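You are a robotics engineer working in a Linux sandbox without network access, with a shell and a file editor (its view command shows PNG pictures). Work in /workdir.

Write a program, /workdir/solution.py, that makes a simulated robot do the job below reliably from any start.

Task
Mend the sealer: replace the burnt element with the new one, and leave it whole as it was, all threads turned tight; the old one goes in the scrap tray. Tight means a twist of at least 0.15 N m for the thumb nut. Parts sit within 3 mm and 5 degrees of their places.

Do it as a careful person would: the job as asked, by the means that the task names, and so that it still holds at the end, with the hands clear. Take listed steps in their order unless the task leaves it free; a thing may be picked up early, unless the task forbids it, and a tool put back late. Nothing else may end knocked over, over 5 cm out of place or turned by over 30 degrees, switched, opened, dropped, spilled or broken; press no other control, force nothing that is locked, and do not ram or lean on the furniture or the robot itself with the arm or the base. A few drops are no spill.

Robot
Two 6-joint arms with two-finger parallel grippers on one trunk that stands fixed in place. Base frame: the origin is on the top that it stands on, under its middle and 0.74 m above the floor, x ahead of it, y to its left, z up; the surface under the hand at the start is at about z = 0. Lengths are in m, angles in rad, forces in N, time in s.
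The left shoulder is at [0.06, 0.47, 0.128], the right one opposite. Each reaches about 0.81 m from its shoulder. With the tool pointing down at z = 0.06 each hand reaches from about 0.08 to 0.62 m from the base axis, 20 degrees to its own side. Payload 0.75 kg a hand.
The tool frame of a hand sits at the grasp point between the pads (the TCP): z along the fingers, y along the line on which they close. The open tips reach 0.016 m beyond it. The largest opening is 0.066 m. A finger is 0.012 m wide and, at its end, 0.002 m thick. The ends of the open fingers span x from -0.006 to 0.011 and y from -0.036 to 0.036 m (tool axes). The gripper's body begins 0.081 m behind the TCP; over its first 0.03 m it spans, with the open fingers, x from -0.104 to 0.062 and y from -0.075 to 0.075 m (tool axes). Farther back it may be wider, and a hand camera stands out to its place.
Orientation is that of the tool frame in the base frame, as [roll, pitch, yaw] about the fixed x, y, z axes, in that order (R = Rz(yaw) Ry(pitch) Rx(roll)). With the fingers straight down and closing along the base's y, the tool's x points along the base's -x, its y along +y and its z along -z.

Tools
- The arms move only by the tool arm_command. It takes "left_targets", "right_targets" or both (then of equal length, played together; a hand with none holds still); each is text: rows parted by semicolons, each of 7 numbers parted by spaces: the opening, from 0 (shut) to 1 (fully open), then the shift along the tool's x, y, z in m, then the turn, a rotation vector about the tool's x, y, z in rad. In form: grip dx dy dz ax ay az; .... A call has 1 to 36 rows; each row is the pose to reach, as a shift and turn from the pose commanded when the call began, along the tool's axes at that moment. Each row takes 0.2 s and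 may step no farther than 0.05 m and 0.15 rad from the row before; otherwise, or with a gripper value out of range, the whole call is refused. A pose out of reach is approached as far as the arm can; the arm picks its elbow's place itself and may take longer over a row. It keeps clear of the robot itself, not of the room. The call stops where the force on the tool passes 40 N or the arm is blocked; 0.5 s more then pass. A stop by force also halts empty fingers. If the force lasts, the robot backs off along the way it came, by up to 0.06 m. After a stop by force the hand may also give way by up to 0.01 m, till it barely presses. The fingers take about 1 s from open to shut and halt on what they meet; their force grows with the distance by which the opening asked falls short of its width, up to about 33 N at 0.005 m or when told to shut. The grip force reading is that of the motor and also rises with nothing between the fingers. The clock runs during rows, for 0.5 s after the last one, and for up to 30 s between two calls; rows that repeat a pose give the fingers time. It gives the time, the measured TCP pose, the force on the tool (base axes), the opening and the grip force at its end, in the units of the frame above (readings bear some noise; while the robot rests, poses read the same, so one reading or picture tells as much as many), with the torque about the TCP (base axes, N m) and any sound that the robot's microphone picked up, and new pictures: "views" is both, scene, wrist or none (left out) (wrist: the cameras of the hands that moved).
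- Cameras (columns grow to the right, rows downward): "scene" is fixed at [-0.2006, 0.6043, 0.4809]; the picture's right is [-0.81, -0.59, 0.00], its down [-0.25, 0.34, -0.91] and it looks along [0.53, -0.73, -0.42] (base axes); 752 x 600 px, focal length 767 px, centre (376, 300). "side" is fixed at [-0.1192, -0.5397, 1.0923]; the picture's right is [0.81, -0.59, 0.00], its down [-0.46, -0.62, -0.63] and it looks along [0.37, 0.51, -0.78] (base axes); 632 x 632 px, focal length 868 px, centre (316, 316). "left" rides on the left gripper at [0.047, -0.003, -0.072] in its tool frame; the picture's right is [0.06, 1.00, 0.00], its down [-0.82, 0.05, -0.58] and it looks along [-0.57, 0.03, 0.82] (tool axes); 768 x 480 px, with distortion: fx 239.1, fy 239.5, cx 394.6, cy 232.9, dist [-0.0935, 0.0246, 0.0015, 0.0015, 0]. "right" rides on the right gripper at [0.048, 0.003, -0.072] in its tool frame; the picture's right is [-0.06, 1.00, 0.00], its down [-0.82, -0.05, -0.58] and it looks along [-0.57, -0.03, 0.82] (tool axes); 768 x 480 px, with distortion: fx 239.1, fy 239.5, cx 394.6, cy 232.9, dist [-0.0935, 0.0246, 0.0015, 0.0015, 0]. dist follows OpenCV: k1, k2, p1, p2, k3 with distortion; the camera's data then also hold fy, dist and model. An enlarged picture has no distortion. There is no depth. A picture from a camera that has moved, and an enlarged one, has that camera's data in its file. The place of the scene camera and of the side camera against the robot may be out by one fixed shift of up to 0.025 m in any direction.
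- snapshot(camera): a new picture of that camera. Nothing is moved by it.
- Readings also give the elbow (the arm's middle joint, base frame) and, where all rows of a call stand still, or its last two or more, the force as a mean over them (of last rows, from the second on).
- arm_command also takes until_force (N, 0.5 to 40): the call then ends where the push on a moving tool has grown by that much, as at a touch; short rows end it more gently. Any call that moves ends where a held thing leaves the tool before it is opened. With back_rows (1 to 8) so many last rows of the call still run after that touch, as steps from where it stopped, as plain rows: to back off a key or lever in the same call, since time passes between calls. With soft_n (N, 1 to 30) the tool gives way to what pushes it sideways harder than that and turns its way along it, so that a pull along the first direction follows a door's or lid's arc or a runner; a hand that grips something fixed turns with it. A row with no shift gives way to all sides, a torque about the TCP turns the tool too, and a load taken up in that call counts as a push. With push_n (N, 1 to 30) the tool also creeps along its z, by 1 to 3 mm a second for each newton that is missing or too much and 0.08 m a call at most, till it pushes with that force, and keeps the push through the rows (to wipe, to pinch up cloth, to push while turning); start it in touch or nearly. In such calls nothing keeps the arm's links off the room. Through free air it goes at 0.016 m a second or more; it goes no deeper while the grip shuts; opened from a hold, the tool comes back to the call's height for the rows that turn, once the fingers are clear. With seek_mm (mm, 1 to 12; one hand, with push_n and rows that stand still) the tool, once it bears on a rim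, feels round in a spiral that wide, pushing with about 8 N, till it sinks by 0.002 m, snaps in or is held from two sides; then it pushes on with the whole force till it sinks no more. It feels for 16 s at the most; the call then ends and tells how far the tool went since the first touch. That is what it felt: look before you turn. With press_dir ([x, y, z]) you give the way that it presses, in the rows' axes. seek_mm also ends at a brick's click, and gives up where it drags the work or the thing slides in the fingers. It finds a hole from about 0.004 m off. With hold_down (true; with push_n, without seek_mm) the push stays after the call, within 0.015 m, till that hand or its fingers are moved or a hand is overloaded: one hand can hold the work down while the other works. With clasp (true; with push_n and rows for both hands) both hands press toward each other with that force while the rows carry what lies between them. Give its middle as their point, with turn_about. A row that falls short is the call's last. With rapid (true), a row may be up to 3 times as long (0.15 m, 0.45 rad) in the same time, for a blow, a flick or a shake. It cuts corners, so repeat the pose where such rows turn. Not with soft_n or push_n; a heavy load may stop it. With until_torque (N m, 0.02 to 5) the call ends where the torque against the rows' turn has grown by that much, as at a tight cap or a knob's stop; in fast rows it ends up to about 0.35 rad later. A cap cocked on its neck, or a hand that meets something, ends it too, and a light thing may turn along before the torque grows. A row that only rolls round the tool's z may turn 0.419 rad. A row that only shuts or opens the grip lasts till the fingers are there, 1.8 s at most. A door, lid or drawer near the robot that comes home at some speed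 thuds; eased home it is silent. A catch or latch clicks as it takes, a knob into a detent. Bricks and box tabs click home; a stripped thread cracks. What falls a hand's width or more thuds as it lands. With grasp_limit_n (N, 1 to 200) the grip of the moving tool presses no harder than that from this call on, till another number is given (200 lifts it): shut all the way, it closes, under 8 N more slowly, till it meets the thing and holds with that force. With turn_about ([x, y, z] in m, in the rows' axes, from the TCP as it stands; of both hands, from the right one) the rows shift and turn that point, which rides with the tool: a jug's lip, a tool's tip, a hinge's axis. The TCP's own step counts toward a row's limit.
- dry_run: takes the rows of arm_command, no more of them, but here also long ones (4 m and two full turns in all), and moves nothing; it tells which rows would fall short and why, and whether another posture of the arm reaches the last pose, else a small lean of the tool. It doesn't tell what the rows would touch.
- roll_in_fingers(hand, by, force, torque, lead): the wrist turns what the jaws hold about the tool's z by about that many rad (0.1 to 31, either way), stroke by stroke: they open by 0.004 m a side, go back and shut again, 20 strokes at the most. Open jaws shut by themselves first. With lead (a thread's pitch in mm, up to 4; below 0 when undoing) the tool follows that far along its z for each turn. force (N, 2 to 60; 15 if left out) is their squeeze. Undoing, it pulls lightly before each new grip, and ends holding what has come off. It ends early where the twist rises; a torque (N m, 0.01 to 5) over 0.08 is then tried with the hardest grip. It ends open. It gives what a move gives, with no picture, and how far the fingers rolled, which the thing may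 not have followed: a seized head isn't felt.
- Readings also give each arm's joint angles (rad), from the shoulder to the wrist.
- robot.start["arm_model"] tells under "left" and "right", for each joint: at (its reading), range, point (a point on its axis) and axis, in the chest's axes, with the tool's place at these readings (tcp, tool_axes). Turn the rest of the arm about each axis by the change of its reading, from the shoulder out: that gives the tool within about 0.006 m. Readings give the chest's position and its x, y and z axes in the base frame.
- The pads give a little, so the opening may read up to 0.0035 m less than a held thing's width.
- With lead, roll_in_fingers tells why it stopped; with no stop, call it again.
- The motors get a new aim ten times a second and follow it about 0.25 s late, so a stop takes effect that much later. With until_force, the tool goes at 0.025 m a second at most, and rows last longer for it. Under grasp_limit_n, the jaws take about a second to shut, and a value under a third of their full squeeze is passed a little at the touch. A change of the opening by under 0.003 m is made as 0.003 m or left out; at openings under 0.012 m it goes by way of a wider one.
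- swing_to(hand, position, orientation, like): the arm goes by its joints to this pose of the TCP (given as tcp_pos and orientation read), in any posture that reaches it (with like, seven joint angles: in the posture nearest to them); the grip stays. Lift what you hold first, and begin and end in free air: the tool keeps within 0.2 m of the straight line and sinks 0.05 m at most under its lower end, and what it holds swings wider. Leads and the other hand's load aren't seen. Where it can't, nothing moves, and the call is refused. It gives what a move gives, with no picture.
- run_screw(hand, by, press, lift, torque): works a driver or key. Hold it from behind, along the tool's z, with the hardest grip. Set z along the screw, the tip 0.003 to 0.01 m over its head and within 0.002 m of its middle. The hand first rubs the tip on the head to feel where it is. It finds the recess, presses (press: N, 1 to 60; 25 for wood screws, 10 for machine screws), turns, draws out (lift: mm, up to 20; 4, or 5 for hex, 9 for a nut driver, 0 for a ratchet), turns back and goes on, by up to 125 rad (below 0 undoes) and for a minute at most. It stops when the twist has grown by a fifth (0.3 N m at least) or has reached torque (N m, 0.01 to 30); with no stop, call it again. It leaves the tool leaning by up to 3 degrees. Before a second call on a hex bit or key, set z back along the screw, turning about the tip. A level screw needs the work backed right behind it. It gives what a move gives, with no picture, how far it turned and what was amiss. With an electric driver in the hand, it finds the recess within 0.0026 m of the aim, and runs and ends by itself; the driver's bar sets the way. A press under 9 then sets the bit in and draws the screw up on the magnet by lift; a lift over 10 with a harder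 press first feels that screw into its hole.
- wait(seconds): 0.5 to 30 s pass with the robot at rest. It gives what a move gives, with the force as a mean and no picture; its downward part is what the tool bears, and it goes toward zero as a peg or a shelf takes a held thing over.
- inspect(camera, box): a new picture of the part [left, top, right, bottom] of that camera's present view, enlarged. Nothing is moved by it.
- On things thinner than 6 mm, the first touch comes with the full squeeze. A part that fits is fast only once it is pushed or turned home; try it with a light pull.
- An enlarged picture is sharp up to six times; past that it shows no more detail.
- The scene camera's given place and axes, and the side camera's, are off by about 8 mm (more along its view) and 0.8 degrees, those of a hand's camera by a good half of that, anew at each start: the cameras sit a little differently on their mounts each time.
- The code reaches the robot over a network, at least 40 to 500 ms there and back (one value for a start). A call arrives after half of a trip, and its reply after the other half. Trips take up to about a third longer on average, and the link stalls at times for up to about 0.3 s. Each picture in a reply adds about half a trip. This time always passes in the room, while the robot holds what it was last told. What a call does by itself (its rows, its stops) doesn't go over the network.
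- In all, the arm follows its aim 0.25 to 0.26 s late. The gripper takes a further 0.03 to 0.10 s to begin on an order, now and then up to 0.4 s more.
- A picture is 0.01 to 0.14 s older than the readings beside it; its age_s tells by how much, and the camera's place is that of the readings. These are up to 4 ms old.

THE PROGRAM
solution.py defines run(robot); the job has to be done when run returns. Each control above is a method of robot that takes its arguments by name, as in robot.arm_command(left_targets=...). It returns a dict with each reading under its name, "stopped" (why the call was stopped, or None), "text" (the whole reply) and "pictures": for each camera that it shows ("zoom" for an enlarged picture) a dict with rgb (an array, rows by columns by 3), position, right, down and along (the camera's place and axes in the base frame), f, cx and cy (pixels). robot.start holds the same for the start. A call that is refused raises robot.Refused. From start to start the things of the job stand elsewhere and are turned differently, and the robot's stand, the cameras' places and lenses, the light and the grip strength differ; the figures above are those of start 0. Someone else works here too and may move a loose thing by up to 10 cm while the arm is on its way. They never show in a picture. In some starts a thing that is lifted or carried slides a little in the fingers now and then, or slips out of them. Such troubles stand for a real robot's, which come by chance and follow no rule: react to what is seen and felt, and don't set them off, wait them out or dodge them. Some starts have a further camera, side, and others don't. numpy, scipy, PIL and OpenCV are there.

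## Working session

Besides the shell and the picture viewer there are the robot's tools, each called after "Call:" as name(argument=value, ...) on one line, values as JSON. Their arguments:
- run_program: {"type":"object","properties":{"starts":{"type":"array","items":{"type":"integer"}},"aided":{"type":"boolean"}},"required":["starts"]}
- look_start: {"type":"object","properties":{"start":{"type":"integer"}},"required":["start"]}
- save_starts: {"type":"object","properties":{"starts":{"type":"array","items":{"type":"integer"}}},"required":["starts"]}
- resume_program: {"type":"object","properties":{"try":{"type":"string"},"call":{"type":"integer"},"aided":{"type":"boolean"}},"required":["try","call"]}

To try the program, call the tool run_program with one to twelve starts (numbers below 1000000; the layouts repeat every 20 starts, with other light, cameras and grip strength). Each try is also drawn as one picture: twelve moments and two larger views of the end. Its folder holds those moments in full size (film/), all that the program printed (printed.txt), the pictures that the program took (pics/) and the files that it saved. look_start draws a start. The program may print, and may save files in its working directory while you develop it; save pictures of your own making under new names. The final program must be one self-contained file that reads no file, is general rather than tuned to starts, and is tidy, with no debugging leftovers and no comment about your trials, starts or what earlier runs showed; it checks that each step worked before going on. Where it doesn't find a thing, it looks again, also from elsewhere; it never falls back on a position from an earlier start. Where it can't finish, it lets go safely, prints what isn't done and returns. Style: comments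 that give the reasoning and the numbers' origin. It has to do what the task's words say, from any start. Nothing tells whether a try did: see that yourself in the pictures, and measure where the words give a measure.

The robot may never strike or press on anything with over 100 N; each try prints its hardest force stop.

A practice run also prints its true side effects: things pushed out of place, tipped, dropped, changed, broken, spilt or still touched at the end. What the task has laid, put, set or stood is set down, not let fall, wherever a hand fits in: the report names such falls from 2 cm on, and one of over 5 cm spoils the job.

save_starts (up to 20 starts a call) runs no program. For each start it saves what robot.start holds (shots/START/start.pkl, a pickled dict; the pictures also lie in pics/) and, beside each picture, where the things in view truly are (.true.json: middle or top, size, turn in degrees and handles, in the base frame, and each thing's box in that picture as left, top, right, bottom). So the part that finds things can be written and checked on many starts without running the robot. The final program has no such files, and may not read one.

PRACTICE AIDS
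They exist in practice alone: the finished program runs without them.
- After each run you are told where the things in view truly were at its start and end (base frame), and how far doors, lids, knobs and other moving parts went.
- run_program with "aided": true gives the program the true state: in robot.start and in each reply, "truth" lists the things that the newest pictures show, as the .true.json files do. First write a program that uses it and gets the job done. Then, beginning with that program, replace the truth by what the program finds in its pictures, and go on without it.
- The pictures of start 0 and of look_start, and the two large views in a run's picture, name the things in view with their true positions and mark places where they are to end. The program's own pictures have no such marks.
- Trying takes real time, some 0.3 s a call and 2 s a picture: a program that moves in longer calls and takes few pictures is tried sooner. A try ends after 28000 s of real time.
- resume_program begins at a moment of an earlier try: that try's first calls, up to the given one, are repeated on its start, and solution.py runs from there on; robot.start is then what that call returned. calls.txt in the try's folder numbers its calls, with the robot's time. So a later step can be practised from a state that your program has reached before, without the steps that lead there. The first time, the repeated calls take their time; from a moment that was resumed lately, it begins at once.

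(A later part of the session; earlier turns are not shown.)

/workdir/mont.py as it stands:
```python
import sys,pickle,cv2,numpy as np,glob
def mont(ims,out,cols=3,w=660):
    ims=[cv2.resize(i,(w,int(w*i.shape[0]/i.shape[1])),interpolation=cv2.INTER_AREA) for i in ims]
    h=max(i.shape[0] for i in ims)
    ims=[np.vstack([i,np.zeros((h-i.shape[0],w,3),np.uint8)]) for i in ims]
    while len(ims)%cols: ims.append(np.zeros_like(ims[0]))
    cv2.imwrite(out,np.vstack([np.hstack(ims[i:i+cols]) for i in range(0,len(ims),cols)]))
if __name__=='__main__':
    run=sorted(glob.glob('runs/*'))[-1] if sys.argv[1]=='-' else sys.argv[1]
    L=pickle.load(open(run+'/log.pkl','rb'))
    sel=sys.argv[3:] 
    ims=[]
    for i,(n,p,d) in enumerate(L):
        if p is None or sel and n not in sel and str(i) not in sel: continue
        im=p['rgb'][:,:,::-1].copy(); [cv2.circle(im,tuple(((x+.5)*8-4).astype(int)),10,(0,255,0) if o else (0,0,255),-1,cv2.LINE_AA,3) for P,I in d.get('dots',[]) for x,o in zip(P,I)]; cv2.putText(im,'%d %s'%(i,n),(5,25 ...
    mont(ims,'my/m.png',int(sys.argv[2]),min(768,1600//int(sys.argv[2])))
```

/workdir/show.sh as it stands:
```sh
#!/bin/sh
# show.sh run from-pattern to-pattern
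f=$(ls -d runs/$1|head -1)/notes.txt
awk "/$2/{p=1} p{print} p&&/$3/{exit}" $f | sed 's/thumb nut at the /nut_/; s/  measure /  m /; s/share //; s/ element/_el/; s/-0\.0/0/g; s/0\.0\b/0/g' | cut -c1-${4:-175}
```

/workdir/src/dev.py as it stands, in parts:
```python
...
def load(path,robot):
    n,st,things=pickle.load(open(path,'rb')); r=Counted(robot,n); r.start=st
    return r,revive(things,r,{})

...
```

Call:
run_program(starts=[0,1,5,9,14,17], aided=true)

```text
start 0: the program ran to its end; ended at 397 s after 225 calls; force stops 0; side effects: none; picture: runs/017_start0/film.png
truly, at the start (base frame, m): new element middle [0.432, 0.025, 0.021], turned -100.0 degrees; element cover middle [0.278, -0.015, 0.067], turned -90.0 degrees; thumb nut middle [0.263, 0.055, 0.07], turned -90.0 degrees; thumb nut middle [0.263, -0.085, 0.07], turned -90.0 degrees; burnt element middle [0.297, -0.015, 0.069], turned -90.0 degrees; scrap top [0.327, 0.225, 0.004], turned -90.0 degrees; spare sealer arm middle [0.297, -0.3, 0.25], turned to 125.0 degrees (shut 0.0, open 125.0); spare sealer middle [0.291, -0.04, 0.056], turned -90.0 degrees; scrap tray middle [0.327, 0.225, 0.013], turned -90.0 degrees; element rest middle [0.432, 0.025, 0.008], turned -100.0 degrees; leaflet middle [0.591, -0.052, 0.133], turned -91.0 degrees; bottle cap middle [0.237, 0.455, 0.011], turned 90.0 degrees; refill bottle middle [0.327, 0.515, 0.07], turned -168.0 degrees; refill bottle middle [0.412, 0.515, 0.07], turned -121.0 degrees; bottle cap middle [0.237, 0.515, 0.011], turned 90.0 degrees; refill bottle middle [0.327, 0.6, 0.07], turned 98.0 degrees
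truly, at the end (base frame, m): new element middle [0.432, 0.025, 0.021], turned -100.0 degrees; element cover middle [0.17, -0.015, 0.009], turned -90.0 degrees; thumb nut middle [0.133, -0.153, 0.009], turned -156.0 degrees; thumb nut middle [0.182, -0.157, 0.009], turned -155.0 degrees; burnt element middle [0.331, 0.231, 0.009], turned -1.0 degrees; scrap top [0.326, 0.232, 0.004], turned -92.0 degrees; scrap tray middle [0.326, 0.232, 0.013], turned -92.0 degrees; spare sealer arm middle [0.297, -0.3, 0.25], turned to 125.0 degrees (shut 0.0, open 125.0); bottle cap middle [0.237, 0.455, 0.011], turned 90.0 degrees; element rest middle [0.432, 0.025, 0.008], turned -100.0 degrees; spare sealer middle [0.291, -0.04, 0.056], turned -90.0 degrees; refill bottle middle [0.327, 0.515, 0.07], turned -168.0 degrees; bottle cap middle [0.237, 0.515, 0.011], turned 90.0 degrees; refill bottle middle [0.412, 0.515, 0.07], turned -121.0 degrees; bottle cap middle [0.237, 0.575, 0.011], turned 90.0 degrees; refill bottle middle [0.327, 0.6, 0.07], turned 98.0 degrees
truly, parts that move: spare sealer arm turns from 0 (shut) to 125 (open) degrees: 125 at the start, 125 to 125 on the way, 125 at the end
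SETBACK ('scrap_element', ()) the burnt element is not where it was

start 1: the program ran to its end; ended at 22 s after 15 calls; force stops 0; side effects: none; picture: runs/017_start1/film.png
truly, at the start (base frame, m): new element middle [0.436, -0.189, 0.021], turned -59.0 degrees; element cover middle [0.278, -0.065, 0.067], turned -90.0 degrees; thumb nut middle [0.263, 0.005, 0.07], turned -90.0 degrees; thumb nut middle [0.263, -0.135, 0.07], turned -90.0 degrees; burnt element middle [0.297, -0.065, 0.069], turned -90.0 degrees; scrap top [0.327, 0.175, 0.004], turned -90.0 degrees; spare sealer arm middle [0.297, -0.35, 0.25], turned to 125.0 degrees (shut 0.0, open 125.0); spare sealer middle [0.291, -0.09, 0.056], turned -90.0 degrees; element rest middle [0.436, -0.189, 0.008], turned -59.0 degrees; scrap tray middle [0.327, 0.175, 0.013], turned -90.0 degrees; leaflet middle [0.621, -0.058, 0.133], turned -86.0 degrees; bottle cap middle [0.237, 0.405, 0.011], turned 90.0 degrees
truly, at the end (base frame, m): new element middle [0.436, -0.189, 0.021], turned -59.0 degrees; element cover middle [0.278, -0.065, 0.067], turned -90.0 degrees; thumb nut middle [0.263, 0.005, 0.07], turned -90.0 degrees; thumb nut middle [0.263, -0.135, 0.07], turned -90.0 degrees; burnt element middle [0.297, -0.065, 0.069], turned -90.0 degrees; scrap top [0.327, 0.175, 0.004], turned -90.0 degrees; spare sealer middle [0.291, -0.09, 0.056], turned -90.0 degrees; element rest middle [0.436, -0.189, 0.008], turned -59.0 degrees; spare sealer arm middle [0.297, -0.35, 0.25], turned to 125.0 degrees (shut 0.0, open 125.0); bottle cap middle [0.237, 0.405, 0.011], turned 90.0 degrees; scrap tray middle [0.327, 0.175, 0.013], turned -90.0 degrees; bottle cap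 middle [0.237, 0.465, 0.011], turned 90.0 degrees; refill bottle middle [0.327, 0.465, 0.07], turned -168.0 degrees; bottle cap middle [0.237, 0.525, 0.011], turned 90.0 degrees; refill bottle middle [0.412, 0.465, 0.07], turned -121.0 degrees; leaflet middle [0.621, -0.058, 0.133], turned -86.0 degrees
truly, parts that move: spare sealer arm turns from 0 (shut) to 125 (open) degrees: 125 at the start, 125 to 125 on the way, 125 at the end
SETBACK ('take_nut_off', (0,)) the thumb nut at the hinge is not where it was

start 5: the program ran to its end; ended at 852 s after 550 calls; force stops 0; side effects: sp nut1 is still touched; picture: runs/017_start5/film.png
truly, at the start (base frame, m): new element middle [0.466, -0.034, 0.021], turned -93.0 degrees; element cover middle [0.278, -0.065, 0.067], turned -90.0 degrees; thumb nut middle [0.263, 0.005, 0.07], turned -90.0 degrees; thumb nut middle [0.263, -0.135, 0.07], turned -90.0 degrees; burnt element middle [0.297, -0.065, 0.069], turned -90.0 degrees; scrap top [0.327, 0.175, 0.004], turned -90.0 degrees; spare sealer arm middle [0.297, -0.35, 0.25], turned to 125.0 degrees (shut 0.0, open 125.0); scrap tray middle [0.327, 0.175, 0.013], turned -90.0 degrees; spare sealer middle [0.291, -0.09, 0.056], turned -90.0 degrees; element rest middle [0.466, -0.034, 0.008], turned -93.0 degrees; leaflet middle [0.617, -0.2, 0.133], turned -89.0 degrees; bottle cap middle [0.237, 0.405, 0.011], turned 90.0 degrees; refill bottle middle [0.327, 0.465, 0.07], turned -168.0 degrees; refill bottle middle [0.412, 0.465, 0.07], turned -121.0 degrees; bottle cap middle [0.237, 0.465, 0.011], turned 90.0 degrees
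truly, at the end (base frame, m): new element middle [0.28, -0.07, 0.069], turned -84.0 degrees; element cover middle [0.262, -0.07, 0.067], turned -85.0 degrees; thumb nut middle [0.239, -0.003, 0.07], turned -115.0 degrees; thumb nut middle [0.255, -0.14, 0.089], turned -128.0 degrees; burnt element middle [0.324, 0.175, 0.009], turned 0.0 degrees; scrap top [0.327, 0.175, 0.004], turned -90.0 degrees; spare sealer middle [0.277, -0.095, 0.056], turned -84.0 degrees; element rest middle [0.466, -0.034, 0.008], turned -93.0 degrees; bottle cap middle [0.237, 0.405, 0.011], turned 90.0 degrees; spare sealer arm middle [0.309, -0.353, 0.25], turned to 125.0 degrees (shut 0.0, open 125.0); scrap tray middle [0.327, 0.175, 0.013], turned -90.0 degrees; refill bottle middle [0.327, 0.465, 0.07], turned -168.0 degrees; bottle cap middle [0.237, 0.465, 0.011], turned 90.0 degrees; bottle cap middle [0.237, 0.525, 0.011], turned 90.0 degrees; refill bottle middle [0.412, 0.465, 0.07], turned -121.0 degrees; leaflet middle [0.617, -0.2, 0.133], turned -89.0 degrees
truly, parts that move: spare sealer arm turns from 0 (shut) to 125 (open) degrees: 125 at the start, 125 to 125 on the way, 125 at the end
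SETBACK ('put_nut_on', (0,)) the thumb nut at the hinge does not go on

start 9: the program ran to its end; ended at 925 s after 541 calls; force stops 0; side effects: none; picture: runs/017_start9/film.png
truly, at the start (base frame, m): new element middle [0.372, -0.149, 0.021], turned -84.0 degrees; element cover middle [0.228, -0.065, 0.067], turned -90.0 degrees; thumb nut middle [0.213, 0.005, 0.07], turned -90.0 degrees; thumb nut middle [0.213, -0.135, 0.07], turned -90.0 degrees; burnt element middle [0.247, -0.065, 0.069], turned -90.0 degrees; scrap top [0.277, 0.175, 0.004], turned -90.0 degrees; spare sealer arm middle [0.247, -0.35, 0.25], turned to 125.0 degrees (shut 0.0, open 125.0); spare sealer middle [0.241, -0.09, 0.056], turned -90.0 degrees; element rest middle [0.372, -0.149, 0.008], turned -84.0 degrees; scrap tray middle [0.277, 0.175, 0.013], turned -90.0 degrees; leaflet middle [0.531, -0.06, 0.133], turned -94.0 degrees; refill bottle middle [0.362, 0.465, 0.07], turned -121.0 degrees; bottle cap middle [0.187, 0.405, 0.011], turned 90.0 degrees; refill bottle middle [0.277, 0.465, 0.07], turned -168.0 degrees
truly, at the end (base frame, m): new element middle [0.248, -0.065, 0.069], turned -90.0 degrees; element cover middle [0.229, -0.065, 0.067], turned -90.0 degrees; thumb nut middle [0.213, 0.005, 0.07], turned -126.0 degrees; thumb nut middle [0.213, -0.135, 0.07], turned -178.0 degrees; burnt element middle [0.278, 0.175, 0.009], turned 0.0 degrees; scrap top [0.277, 0.175, 0.004], turned -90.0 degrees; spare sealer arm middle [0.247, -0.35, 0.25], turned to 125.0 degrees (shut 0.0, open 125.0); spare sealer middle [0.241, -0.09, 0.056], turned -90.0 degrees; bottle cap middle [0.187, 0.405, 0.011], turned 90.0 degrees; scrap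 tray middle [0.277, 0.175, 0.013], turned -90.0 degrees; refill bottle middle [0.277, 0.465, 0.07], turned -168.0 degrees; bottle cap middle [0.187, 0.465, 0.011], turned 90.0 degrees; element rest middle [0.372, -0.149, 0.008], turned -84.0 degrees; bottle cap middle [0.187, 0.525, 0.011], turned 90.0 degrees; refill bottle middle [0.362, 0.465, 0.07], turned -121.0 degrees; refill bottle middle [0.277, 0.55, 0.07], turned 98.0 degrees
truly, parts that move: spare sealer arm turns from 0 (shut) to 125 (open) degrees: 125 at the start, 125 to 125 on the way, 125 at the end
DONE

start 14: the program ran to its end; ended at 287 s after 155 calls; force stops 0; side effects: none; picture: runs/017_start14/film.png
truly, at the start (base frame, m): new element middle [0.387, -0.095, 0.021], turned -96.0 degrees; element cover middle [0.278, -0.015, 0.067], turned -90.0 degrees; thumb nut middle [0.263, 0.055, 0.07], turned -90.0 degrees; thumb nut middle [0.263, -0.085, 0.07], turned -90.0 degrees; burnt element middle [0.297, -0.015, 0.069], turned -90.0 degrees; scrap top [0.327, 0.225, 0.004], turned -90.0 degrees; spare sealer arm middle [0.297, -0.297, 0.252], turned to 123.9 degrees (shut 0.0, open 125.0); spare sealer middle [0.291, -0.04, 0.056], turned -90.0 degrees; element rest middle [0.387, -0.095, 0.008], turned -96.0 degrees; scrap tray middle [0.327, 0.225, 0.013], turned -90.0 degrees; leaflet middle [0.602, -0.028, 0.133], turned -99.0 degrees; bottle cap middle [0.237, 0.455, 0.011], turned 90.0 degrees
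truly, at the end (base frame, m): new element middle [0.387, -0.095, 0.021], turned -96.0 degrees; element cover middle [0.27, -0.019, 0.067], turned -88.0 degrees; thumb nut middle [0.252, 0.051, 0.074], turned -58.0 degrees; thumb nut middle [0.18, -0.157, 0.009], turned 71.0 degrees; burnt element middle [0.289, -0.018, 0.069], turned -87.0 degrees; scrap top [0.327, 0.225, 0.004], turned -90.0 degrees; spare sealer middle [0.284, -0.043, 0.056], turned -87.0 degrees; element rest middle [0.387, -0.095, 0.008], turned -96.0 degrees; scrap tray middle [0.327, 0.225, 0.013], turned -90.0 degrees; bottle cap middle [0.237, 0.455, 0.011], turned 90.0 degrees; refill bottle middle [0.327, 0.515, 0.07], turned -168.0 degrees; bottle cap middle [0.237, 0.515, 0.011], turned 90.0 degrees; refill bottle middle [0.412, 0.515, 0.07], turned -121.0 degrees; bottle cap middle [0.237, 0.575, 0.011], turned 90.0 degrees; refill bottle middle [0.327, 0.6, 0.07], turned 98.0 degrees; leaflet middle [0.602, -0.028, 0.133], turned -99.0 degrees
truly, parts that move: spare sealer arm turns from 0 (shut) to 125 (open) degrees: 123.9 at the start, 123.9 to 124.4 on the way, 124.4 at the end
SETBACK ('take_nut_off', (1,)) the right hand was stopped in row 4 (right hand): the held thing left the tool; the commanded pose is now the measured one

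start 17: the program ran to its end; ended at 782 s after 491 calls; force stops 0; side effects: none; picture: runs/017_start17/film.png
truly, at the start (base frame, m): new element middle [0.336, -0.01, 0.021], turned -86.0 degrees; element cover middle [0.228, -0.065, 0.067], turned -90.0 degrees; thumb nut middle [0.213, 0.005, 0.07], turned -90.0 degrees; thumb nut middle [0.213, -0.135, 0.07], turned -90.0 degrees; burnt element middle [0.247, -0.065, 0.069], turned -90.0 degrees; scrap top [0.277, 0.175, 0.004], turned -90.0 degrees; spare sealer arm middle [0.247, -0.35, 0.25], turned to 125.0 degrees (shut 0.0, open 125.0); leaflet middle [0.528, -0.137, 0.133], turned -85.0 degrees; scrap tray middle [0.277, 0.175, 0.013], turned -90.0 degrees; spare sealer middle [0.241, -0.09, 0.056], turned -90.0 degrees; element rest middle [0.336, -0.01, 0.008], turned -86.0 degrees; refill bottle middle [0.362, 0.465, 0.07], turned -121.0 degrees; refill bottle middle [0.277, 0.465, 0.07], turned -168.0 degrees; bottle cap middle [0.187, 0.405, 0.011], turned 90.0 degrees; bottle cap middle [0.187, 0.465, 0.011], turned 90.0 degrees
truly, at the end (base frame, m): new element middle [0.247, -0.065, 0.069], turned -90.0 degrees; element cover middle [0.228, -0.065, 0.067], turned -90.0 degrees; thumb nut middle [0.213, 0.005, 0.07], turned 95.0 degrees; thumb nut middle [0.213, -0.135, 0.07], turned -167.0 degrees; burnt element middle [0.275, 0.174, 0.009], turned 0.0 degrees; scrap top [0.277, 0.175, 0.004], turned -90.0 degrees; spare sealer arm middle [0.247, -0.35, 0.25], turned to 125.0 degrees (shut 0.0, open 125.0); spare sealer middle [0.241, -0.09, 0.056], turned -90.0 degrees; bottle cap middle [0.187, 0.405, 0.011], turned 90.0 degrees; scrap tray middle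 [0.277, 0.175, 0.013], turned -90.0 degrees; refill bottle middle [0.277, 0.465, 0.07], turned -168.0 degrees; bottle cap middle [0.187, 0.465, 0.011], turned 90.0 degrees; refill bottle middle [0.362, 0.465, 0.07], turned -121.0 degrees; bottle cap middle [0.187, 0.525, 0.011], turned 90.0 degrees; refill bottle middle [0.277, 0.55, 0.07], turned 98.0 degrees; element rest middle [0.336, -0.01, 0.008], turned -86.0 degrees
truly, parts that move: spare sealer arm turns from 0 (shut) to 125 (open) degrees: 125 at the start, 125 to 125 on the way, 125 at the end
DONE
```

```bash
cd /workdir; echo S0; ./show.sh 017_start0 "scrap_element" "zzz" 170 | grep -v settle | tail -16; echo S1; ./show.sh 017_start1 "begin" "zzz" 170 | tail -14
```

```text
S0
look 41 l 0.95 n 138 reach 6 moved [0.3 0 -0.4] [0.8 39.2 96.9][0.6 -0.9] gap 30
  m burnt_el 0.94 192 [-0.2 0.4 73.5][0 0 0] moved [0 -0.1 0][0 0 0] TRUE [0 0] top 73 yaw 0 tilt 0
look 42 l 0.96 n 138 reach 6 moved [0 -0.1 0.2] [0.4 40.1 81.8][-0.2 0.5] gap 30
  m burnt_el 0.93 188 [-0.1 0.1 73.3][0 0 0] moved [0.1 -0.3 -0.2][0 0 0] TRUE [0 0] top 73 yaw 0 tilt 0
  grasp off by [0 0.5 1.5][0.2 0.6 -0.1]
  gap [12.9]
look 43 l 0.91 n 79 reach 10 moved [-0.1 -0.4 0.2] [1.2 39.3 98.9][0.2 0.8] gap 12.9
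  m burnt_el 0.94 179 [1.1 -0.6 90.5][0 -0.3 0] moved [0.5 0.2 0.2][-0.1 0 -0.1] TRUE [1.0 -1.0] top 91 yaw 0 tilt 1
look 44 l 0.99 n 133 reach 20 moved [-0.4 1.2 -0.9] [-7.0 241.0 132.2][-0.4 -0.3] gap 12.9
  m scrap tray 0.93 39 [34.0 242.3 24.2][0 -0.2 89.9] moved [2.2 0.5 1.0][0.1 0 -0.1] TRUE [30 240] top 25 yaw 0 tilt 0
look 45 l 1.00 n 7 reach 15 moved [0 0 0] [-6.3 242.4 53.7][-0.8 -0.3] gap 12.9
  m burnt_el 0.98 186 [33.6 242.2 45.5][-0.1 0.1 89.9] moved [0.1 0 0.1][0.1 0 0.1] TRUE [34.0 242.0] top 45 yaw 90 tilt 0
  set down [-0.1 0 0.1][0 0.1 0] [-2.3  2.5  5. ]
look 46 l 1.00 n 2 reach 28 moved [0 0 0] [-2.2 238.5 39.0][1.3 -2.3] gap 30
  MISS burnt_el 0.34 68 [33.3 242.5 14.4][-0.2 0.1 92.0] moved [0.6 0.5 1.3][-0.2 0 2.1] TRUE [34.0 246.0] top 13 yaw 89 tilt 0
SETBACK the burnt_el is not where it was
S1
===== ('begin', ()) pic 0
sealer 0.95 364 [286.7 -53.5 -4.7][2.1 -0.2 4.3]
fingers left [2.4 -1.1 2.8][0.2 0.3 0.1] 1.00
fingers right [0.7 1.0 7.8][0 0.1 -0.4] 1.00
sealer 0.87 224 [4.7 0 1.9][2.2 0 -0.3]
look 0 r 0.88 n 225 reach 30 moved [0 7.7 0.1] [-24.3 -33.1 184.4][0.1 -1.9] gap 66.0
look 1 r 0.88 n 227 reach 6 moved [0 0.1 -0.1] [-24.3 -33.0 184.3][0.1 -1.9] gap 66.0
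  m cover 0.98 158 [0 0 77.1][-0.1 0.1 0] moved [0 0 0.1][-0.1 0.1 0] TRUE [-19.0 0] top 77 yaw 0 tilt 0
CHECKPOINT 1 call 9
===== ('take_nut_off', (0,)) pic 2
look 2 r 0.96 n 219 reach 16 moved [2.6 -1.6 0.4] [-31.4 -70.9 133.5][-0.4 -0.2] gap 31.0
  MISS nut_hinge 0.60 58 [-34.1 -70.4 79.3][0 0 0] moved [-0.1 -0.4 0.3][0 0 0] TRUE [-34.0 -70] top 79 yaw 0 tilt 0
SETBACK the nut_hinge is not where it was
```

```bash
cd /workdir; cat > last.py <<'E'
import sys,pickle,os
run=sys.argv[1]; L=pickle.load(open('runs/%s/log.pkl'%run,'rb'))
n=len([e for e in L if 'dots' in e[2]]); k=int(sys.argv[2])
os.system('python mont.py runs/%s %s %s'%(run,sys.argv[3] if len(sys.argv)>3 else 2,' '.join(str(i) for i in range(n-k,n))))
E
python last.py 017_start0 2; cp my/m.png my/m1.png; python last.py 017_start1 2; python -c "
import cv2,numpy as np
cv2.imwrite('my/m.png',np.vstack([cv2.imread('my/m1.png'),cv2.imread('my/m.png')]))"
```

```text
(no output)
```

View /workdir/my/m.png

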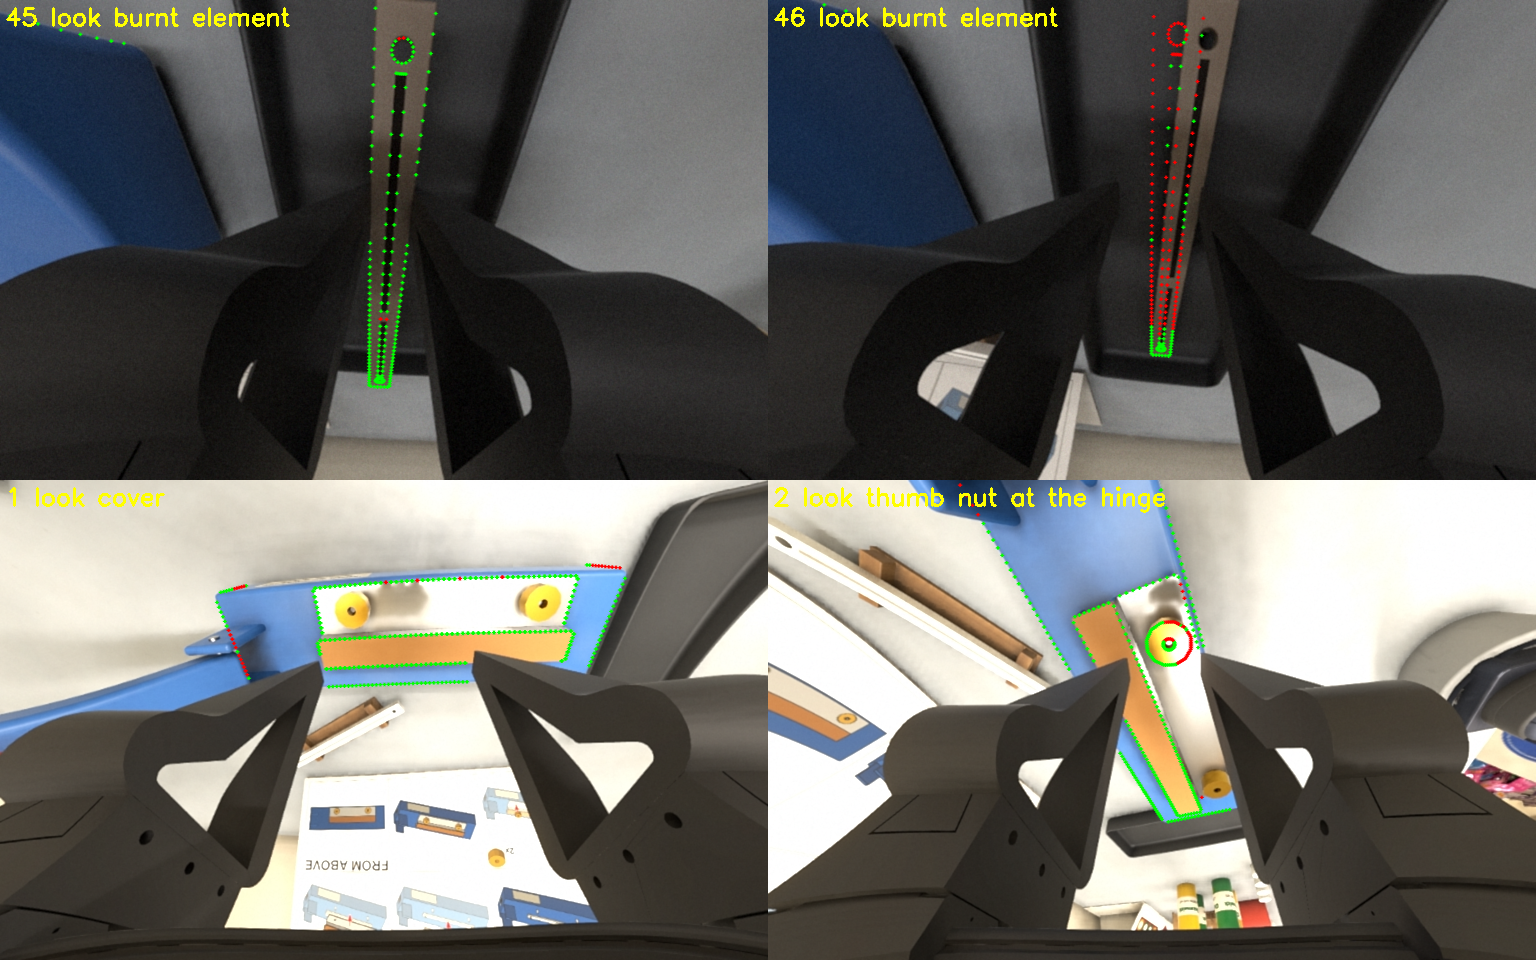

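```bash
cd /workdir; echo S5; ./show.sh 017_start5 "put_nut_on.*1" "zzz" 150 | grep -v "settle" | sed 's/TRUE/T/; s/ reach [0-9]*//' | awk 'NR>14' | head -75 | grep -v "in tool" | cut -c1-140; echo S14; ./show.sh 017_start14 "take_nut_off.*1" "zzz" 130 | tail -22 | sed 's/TRUE.*//'
```

```text
S5
  m nut_front 0.86 56 [-32.0 69.1 105.2][-0.6 -1.0 -171.2] moved [0 -0.1 -0.2][0.2 -0.1 -1.0] T [-31.2 70.2] top 105 yaw -22 tilt 1
look 88 r 0.93 n 106 moved [0.4 0 -0.3] [-35.3 69.0 97.2][0.3 0.2] gap 23.0
  m nut_front 1.00 65 [-35.1 70.9 90.5][0.2 -0.2 -171.6] moved [0 -0.1 -0.1][0 0 -0.5] T [-34.1 71.5] top 91 yaw -22 tilt 1
look 89 r 0.91 n 107 moved [-0.3 0.1 0.3] [-33.6 68.4 99.0][0.7 0.2] gap 23.0
  m nut_front 1.00 66 [-33.5 70.3 92.2][0.6 -0.2 -164.8] moved [-0.1 0 -0.1][-0.1 -0.1 0.8] T [-33.2 70.4] top 92 yaw -16 tilt 1
look 90 r 0.90 n 104 moved [-0.2 0.1 0] [-34.2 68.0 102.4][0.5 0.1] gap 23.0
  m nut_front 0.94 61 [-34.1 69.9 95.7][0.5 -0.3 -171.0] moved [0.1 0 0.1][0 0.1 -0.3] T [-33.2 70.4] top 96 yaw -21 tilt 1
  aim [-0.2 -0.5 0.1][0 -1.1 -170.9] hover [5.7]
look 91 r 0.94 n 107 moved [0.3 0.1 0] [-35.0 68.1 91.4][0 -1.0] gap 23.0
  m nut_front 1.00 66 [-34.9 69.7 84.9][0.2 -1.3 -170.7] moved [0 0.1 0.3][-0.3 0.4 0.2] T [-34.2 70.5] top 85 yaw -22 tilt 0
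  mounted [-0.6] [-4.4 -8.7  6.1]
  m nut_front 0.98 94 [-35.1 70.2 84.8][1.5 -0.3 -174.4] moved [0.1 -0.5 -0.1][-0.6 0.8 -3.7] T [-34.2 70.5] top 84 yaw 155 tilt 0
  m nut_front 0.98 94 [-35.1 70.2 83.7][1.5 -0.2 -160.1] moved [0 0 -1.1][-0.1 0.1 14.3] T [-34.2 70.5] top 84 yaw 200 tilt 0
  m nut_front 1.00 89 [-35.2 70 82.8][1.8 -0.2 -173.8] moved [0.2 0.1 -0.9][0.1 0.1 -13.7] T [-34.2 70.5] top 83 yaw 246 tilt 0
  m nut_front 0.98 91 [-34.8 70.2 82.1][1.7 -0.5 -160.8] moved [-0.4 -0.2 -0.8][0.1 0.1 12.9] T [-34.2 70.5] top 82 yaw -71 tilt 0
  m nut_front 0.99 95 [-35.0 70.1 80.9][1.6 -0.6 -145.4] moved [0.2 0.1 -1.1][0 0 15.4] T [-34.2 70.5] top 81 yaw -26 tilt 0
  m nut_front 0.98 90 [-35.1 70.2 80][1.5 -0.8 -134.7] moved [0.1 -0.2 -0.9][0 0 10.7] T [-34.2 70.5] top 80 yaw 15 tilt 0
  m nut_front 0.97 88 [-35.1 70.3 79.5][1.3 -0.8 -121.4] moved [-0.1 -0.1 -0.6][-0.1 0 13.3] T [-34.2 70.5] top 79 yaw 58 tilt 0
twists [ 0.03  0.05  0.1   0.06  0.03  0.11  0.05  0.05  0.1   0.02  0.06  0.07  0.05  0.03  0.05  0.04  0.04  0.07  0.05  0.03  0.04  0.08 
  0.09  0.02  0.1   0.06  0.02  0.05  0.06  0.03  0.04  0.06  0.11  0.03  0.11  0.06  0.08  0.03  0.07  0.02  0.04  0.03  0.06  0.07  0.03  
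  0.21  0.25  0.36]
look 99 r 0.64 n 83 moved [-0.7 -2.4 1.3] [-35.3 67.0 103.9][-0.1 1.5] gap 31.2
  m nut_front 0.99 95 [-35.4 67.9 80.1][1.3 -0.8 -121.6] moved [2.3 1.0 0.6][0 0 -0.1] T [-34.2 70.5] top 79 yaw -31 tilt 0
CHECKPOINT 8 call 481
===== ('put_nut_on', (0,)) pic 100
look 100 r 0.89 n 195 moved [-2.3 1.1 -1.5] [-129.6 -42.3 175.8][0.1 0.2] gap 65.9
  find nut_hinge 1.00 96 [-114.5 -124.8 18.0][0 0 -145.5] T [-113.9 -123.3] top 18 yaw -31 tilt 0
look 101 r 0.65 n 92 moved [0.7 1.7 -0.2] [-112.8 -124.2 67.9][-0.5 -0.2] gap 42.1
  m nut_hinge 1.00 96 [-114.3 -124.8 17.3][0 -0.1 -147.7] moved [-0.2 0.1 -0.7][0 0 -2.2] T [-113.9 -123.3] top 18 yaw -31 tilt 0
look 102 r 0.78 n 90 moved [0.1 0.2 0.1] [-113.5 -120.8 40.4][1.4 2.3] gap 42.1
  m nut_hinge 1.00 96 [-114.3 -124.3 16.9][0 -0.1 -149.4] moved [-0.2 -0.4 -0.4][0 0 -1.7] T [-113.9 -123.3] top 18 yaw -31 tilt 0
look 103 r 0.38 n 49 moved [0 0 0] [-113.6 -124.5 24.0][0.2 -0.1] gap 42.1
  m nut_hinge 1.00 96 [-114.0 -124.2 16.7][0 -0.2 -150.5] moved [-0.3 0.1 -0.2][0 0 -1.1] T [-113.9 -123.3] top 18 yaw -31 tilt 0
  grasp off by [-0.2 -0.1 0.6][0.2 -0.1 0.1]
  gap [25.0]
look 104 r 0.54 n 15 moved [0 0 0] [-112.3 -119.4 54.4][1.6 2.7] gap 25.0
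  m nut_hinge 1.00 70 [-111.9 -119.2 47.0][2.7 2.4 -151.2] moved [-0.1 -0.1 0.1][0.1 0 -0.6] T [-111.4 -118.5] top 49 yaw -31 tilt 3
look 105 r 0.82 n 181 moved [0.2 -1.6 0.5] [-34.7 -72.4 114.8][0.1 0.3] gap 25.0
  m nut_hinge 0.93 65 [-34.5 -72.5 107.3][-0.1 -0.3 -165.0] moved [-0.1 -0.1 -0.2][0.1 0.1 0.5] T [-33.9 -70.3] top 108 yaw -46 tilt 1
look 106 r 0.82 n 166 moved [0.2 -0.3 -0.3] [-35.4 -70.4 100.2][0.6 0.9] gap 25.0
  m nut_hinge 1.00 71 [-35.1 -70.4 92.7][0.7 0.3 -164.8] moved [0 0 0][0 0 0.2] T [-34.7 -68.2] top 94 yaw -46 tilt 1
look 107 r 0.81 n 150 moved [-0.1 -0.2 -0.1] [-35.0 -69.5 102.7][1.2 2.0] gap 25.0
  m nut_hinge 0.96 67 [-34.7 -69.4 95.2][2.0 1.9 -170] moved [0.1 0 0][0.1 0.1 -0.4] T [-33.6 -67.3] top 97 yaw -50 tilt 2
look 108 r 0.80 n 147 moved [0.1 0 0] [-33.7 -70.1 102.8][1.5 1.9] gap 25.0
  m nut_hinge 0.99 70 [-33.4 -70 95.3][2.5 1.7 -171.0] moved [0 0 0][0.1 0.1 0.6] T [-32.6 -67.5] top 97 yaw -52 tilt 2
look 109 r 0.81 n 146 moved [0.1 0.1 0] [-34.2 -68.5 102.5][1.3 2.8] gap 25.0
  m nut_hinge 1.00 70 [-33.9 -68.3 95.0][2.4 2.9 -170.8] moved [0 0 0][0.1 0.1 -0.4] T [-32.4 -65.5] top 97 yaw -51 tilt 3
  aim [-1.0 0.4 0.1][1.8 2.4 -171.3] hover [2.9]
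look 110 r 0.85 n 150 moved [-0.1 0.1 0.1] [-35.3 -69.8 96.5][0.9 2.5] gap 25.0
  m nut_hinge 1.00 71 [-35.0 -69.5 89.0][1.6 2.3 -171.3] moved [-0.1 -0.1 -0.1][0.1 -0.1 0.1] T [-34.6 -67.2] top 91 yaw -52 tilt 2
  NOT MOUNTED [3.5] [ 0.  -2.3 13.5]
look 111 r 0.87 n 156 moved [-0.1 0 -0.1] [-35.6 -69.9 102.7][1.4 3.2] gap 25.0
  m nut_hinge 0.99 69 [-35.2 -69.5 95.2][2.4 3.2 -171.8] moved [0 0 0][0.1 0 -0.5] T [-34.6 -67.2] top 97 yaw -52 tilt 3
look 112 r 0.83 n 154 moved [0 0 0] [-34.5 -71.1 102.6][1.7 3.1] gap 25.0
  m nut_hinge 0.99 70 [-34.1 -70.7 95.1][2.9 3.0 -172.6] moved [0 0 0][0 0 0.7] T [-32.7 -68.4] top 97 yaw -53 tilt 3
look 113 r 0.83 n 165 moved [-0.1 0.1 0.1] [-34.0 -70 101.3][0.2 1.2] gap 25.0
  m nut_hinge 1.00 70 [-33.7 -69.9 93.7][0.6 0.2 -167.0] moved [0 0 0][0 0 -1.1] T [-32.6 -67.5] top 95 yaw -47 tilt 1
  aim [0.1 -0.2 0.1][0.1 -0.4 -167.0] hover [3.7]
look 114 r 0.83 n 162 moved [0 0 0.1] [-33.8 -70 96.5][-0.1 0.8] gap 25.0
  m nut_hinge 0.97 68 [-33.6 -69.8 88.9][-0.1 -0.4 -166.5] moved [-0.1 -0.1 -0.1][0.1 -0.1 0.7] T [-32.6 -67.5] top 90 yaw -47 tilt 1
  NOT MOUNTED [3.4] [-2.9 -5.1 11.6]
look 115 r 0.80 n 160 moved [-0.1 -0.1 -0.1] [-34.1 -69.6 104.1][0.5 1.9] gap 25.0
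  m nut_hinge 0.99 69 [-33.8 -69.3 96.5][1.0 0.9 -166.8] moved [0 0 0][0.1 0 -0.1] T [-32.6 -67.5] top 98 yaw -47 tilt 1
  aim [-0.1 0.2 0.1][0 -0.1 -166.8] hover [6.5]
look 116 r 0.84 n 163 moved [0.1 -0.1 0.2] [-34.6 -70.1 96.5][-0.3 1.2] gap 25.0
  m nut_hinge 1.00 70 [-34.4 -69.9 88.8][-0.4 0 -166.8] moved [0 0 0][0 0 0] T [-33.6 -67.3] top 91 yaw -47 tilt 1
  NOT MOUNTED [3.3] [-0.1 -1.  12.8]
look 117 r 0.86 n 171 moved [-0.2 0.2 -0.1] [-34.6 -69.5 103.7][0.2 2.2] gap 25.0
S14
  grasp off by [-0.1 0.7 1.0][0 0.3 -0.2]
  gap [24.0]
  m nut_front 0.92 88 [-33.4 70.1 80.7][-0.5 0.2 -6.7] moved [0.3 0.2 0.7][-0.4 0.2 -6.3] 
  nut in tool [0.8 0.1 7.7] gap [23.2]
  m nut_front 0.93 89 [-34.2 70.3 81.7][-0.6 0.3 5.4] moved [-0.9 0.1 1.0][-0.2 0.1 12.1] 
  nut in tool [-0.6 0.2 9.3] gap [23.5]
  m nut_front 0.96 91 [-34.1 70.1 83.9][-0.7 0.3 -7.6] moved [0.1 -0.2 2.2][-0.1 0 -13.0] 
  settle 1.1 [0 0 5.9 2.2 -3.1 0] miss [0.1 0.6 -2.5 0 5.1 0] -> 0.6
  nut in tool [-0.4 0.1 8.1] gap [23.5]
  m nut_front 0.98 94 [-34.4 70.1 83.6][-0.6 0.4 3.9] moved [-0.3 -0.1 -0.3][0 0.1 11.5] 
  settle 1.1 [0 0 5.5 0 -7.5 0] miss [0.1 2.6 -9.5 1.1 4.0 -0.3] -> 1.2
  settle 1.2 [0 0 4.9 0 0 0] miss [0.1 -2.0 -3.3 -1.0 5.5 -1.3] -> 1.2
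  settle 1.2 [0 0 6.9 0 -8.6 3.1] miss [-0.1 2.2 -2.8 0.5 3.8 3.3] -> 0.4
  nut in tool [0.4 0.1 7.7] gap [24.0]
  m nut_front 1.00 96 [-34.3 70 84.4][-0.7 0.4 -7.4] moved [0.1 -0.1 0.8][-0.1 0.1 -11.4] 
  settle 1.9 [0 0 -7.9 0 0 -4.2] miss [0.5 0.6 1.8 -0.9 -0.3 -0.1] -> 0.7
  nut in tool [-0.6 0 7.3] gap [23.5]
heights [80 80.7 81.7 83.9 83.6 84.4]
look 26 r 0.79 n 141 reach 16 moved [5.6 2.1 -0.6] [-35.9 70.5 93.1][-0.9 -2.7] gap 23.2
  m nut_front 1.00 69 [-35.6 70.1 85.1][-1.7 2.4 88.1] moved [-0.1 0.1 -0.7][0 -0.6 5.3] 
STOP stopped in row 4 (right hand): the held thing left the tool; the commanded pose is now the measured one
SETBACK the right hand was stopped in row 4 (right hand): the held thing left the tool; the commanded pose is now the measured one
```

```bash
cd /workdir; grep -h "^heights" runs/017_*/notes.txt; grep -h "mounted\|MOUNTED" runs/017_*/notes.txt | awk '{printf "%s %s %s; ", $1,$2,$3}'; echo; grep -h "  aim" runs/017_start{9,17}/notes.txt; for s in 9 17; do grep -A3 -h "^twists" runs/017_start$s/notes.txt | grep -v "look\|measure" | tr -d '\n' | rev | cut -c1-90 | rev; echo; done; grep -h "in tool" runs/017_*/notes.txt | sed 's/.*gap \[//; s/\]//' | sort -n | uniq -c | tr '\n' ' '; echo; grep -h "SOUND" runs/017_*/notes.txt | sort | uniq -c | head; grep -n "find \|=====" runs/017_start5/notes.txt | cut -c1-160
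```

```text
heights [79.3 80.2 81.1 82.0 82.8 83.7 84.7 85.6 86.1 85.9]
heights [79.3 80.4 81.1 82.1 82.9 83.8 84.8 85.6 86.0 86.0]
heights [79.7 80.8 81.5 82.1 83.1 84.0 84.8 85.4 86.3 86.3 86.0]
heights [80.0 80.7 81.7 83.9 83.6 84.4]
heights [79.5 80.9 81.4 82.5 83.5 84.3 85.0 86.2 86.3 86.4]
heights [79.2 80.6 81.3 82.3 82.8 83.5 84.5 85.4 86.1 86.0]
heights [79.8 81.0 81.4 82.6 83.4 84.2 85.2 86.0 86.2 86.5]
heights [79.2 80.6 81.4 82.3 83.0 83.9 84.8 85.7 86.2 86.0]
heights [79.6 80.4 81.5 82.2 83.0 83.9 84.7 85.7 85.9 85.9]
heights [79.2 80.4 81.2 82.0 82.9 83.7 84.5 85.6 85.7 85.8]
mounted [0.5] [-4.8; mounted [0.5] [-4.; mounted [-0.2] [-0.9; mounted [0.0] [-1.8; NOT MOUNTED [4.2]; NOT MOUNTED [8.4]; NOT MOUNTED [4.4]; mounted [0.7] [-0.8; mounted [-0.7] [-3.8; mounted [-0.6] [-4.4; NOT MOUNTED [3.5]; NOT MOUNTED [3.4]; NOT MOUNTED [3.3]; NOT MOUNTED [3.5]; mounted [0.5] [-4.4; mounted [0.6] [-4.4; mounted [-0.4] [-1.9; NOT MOUNTED [4.3]; mounted [-0.7] [-3.6; 
  aim [1.7 -0.4 -0.5][-0.3 0.7 -0.0] hover [4.7]
  aim [0.4 0.0 -0.3][-0.2 -0.0 -0.0] hover [4.9]
  aim [-0.3 -0.2 -0.1][0.9 -0.6 -174.1] hover [6.2]
  aim [-0.2 0.3 -0.1][0.4 0.2 -161.4] hover [4.1]
  aim [0.1 0.4 -0.1][1.0 -0.9 -162.3] hover [6.2]
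  aim [0.1 0.1 -0.4][0.2 -0.1 0.2] hover [5.8]
  aim [0.3 0.6 -0.2][-0.1 -0.2 0.2] hover [5.4]
  aim [-1.1 -0.0 0.0][1.1 -0.9 -133.6] hover [5.7]
  aim [0.3 -0.1 0.0][-0.1 -0.4 -125.0] hover [5.2]


     43 23.0      11 23.2      12 23.4       8 23.5      21 23.6      10 23.7       7 23.8       1 23.9       3 24.0       2 24.1       2 24.2       2 25.0 
1:===== ('begin', ()) pic 0
10:===== ('take_nut_off', (0,)) pic 2
57:===== ('take_nut_off', (1,)) pic 17
103:===== ('take_cover_off', ()) pic 32
124:===== ('scrap_element', ()) pic 38
128:  find scrap tray 1.00 110 [32.7 241.9 27.4][-0.1 -0.2 89.7] TRUE [31.0 240.0] top 25 yaw 0 tilt 0
150:===== ('fit_element', ()) pic 47
154:  find new element 0.87 170 [170.6 29.4 25.6][0.1 -0.0 -2.8] TRUE [170.0 31.0] top 25 yaw -3 tilt 0
254:===== ('put_cover_on', ()) pic 72
256:  find cover 0.96 208 [-94.5 11.9 18.5][0.2 -0.1 -5.7] TRUE [-112.2 17.3] top 19 yaw -6 tilt 0
288:===== ('put_nut_on', (1,)) pic 82
290:  find thumb nut at the front 1.00 96 [-163.3 -115.3 17.8][0.0 0.0 -175.5] TRUE [-163.4 -116.0] top 18 yaw -31 tilt 0
355:===== ('put_nut_on', (0,)) pic 100
357:  find thumb nut at the hinge 1.00 96 [-114.5 -124.8 18.0][0.0 -0.0 -145.5] TRUE [-113.9 -123.3] top 18 yaw -31 tilt 0bash: rev: command not found
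bash: rev: command not found
bash: rev: command not found
bash: rev: command not found
```

```bash
cd /workdir; python mont.py runs/017_start5 2 90 99 107 110
```

```text
(no output)
```

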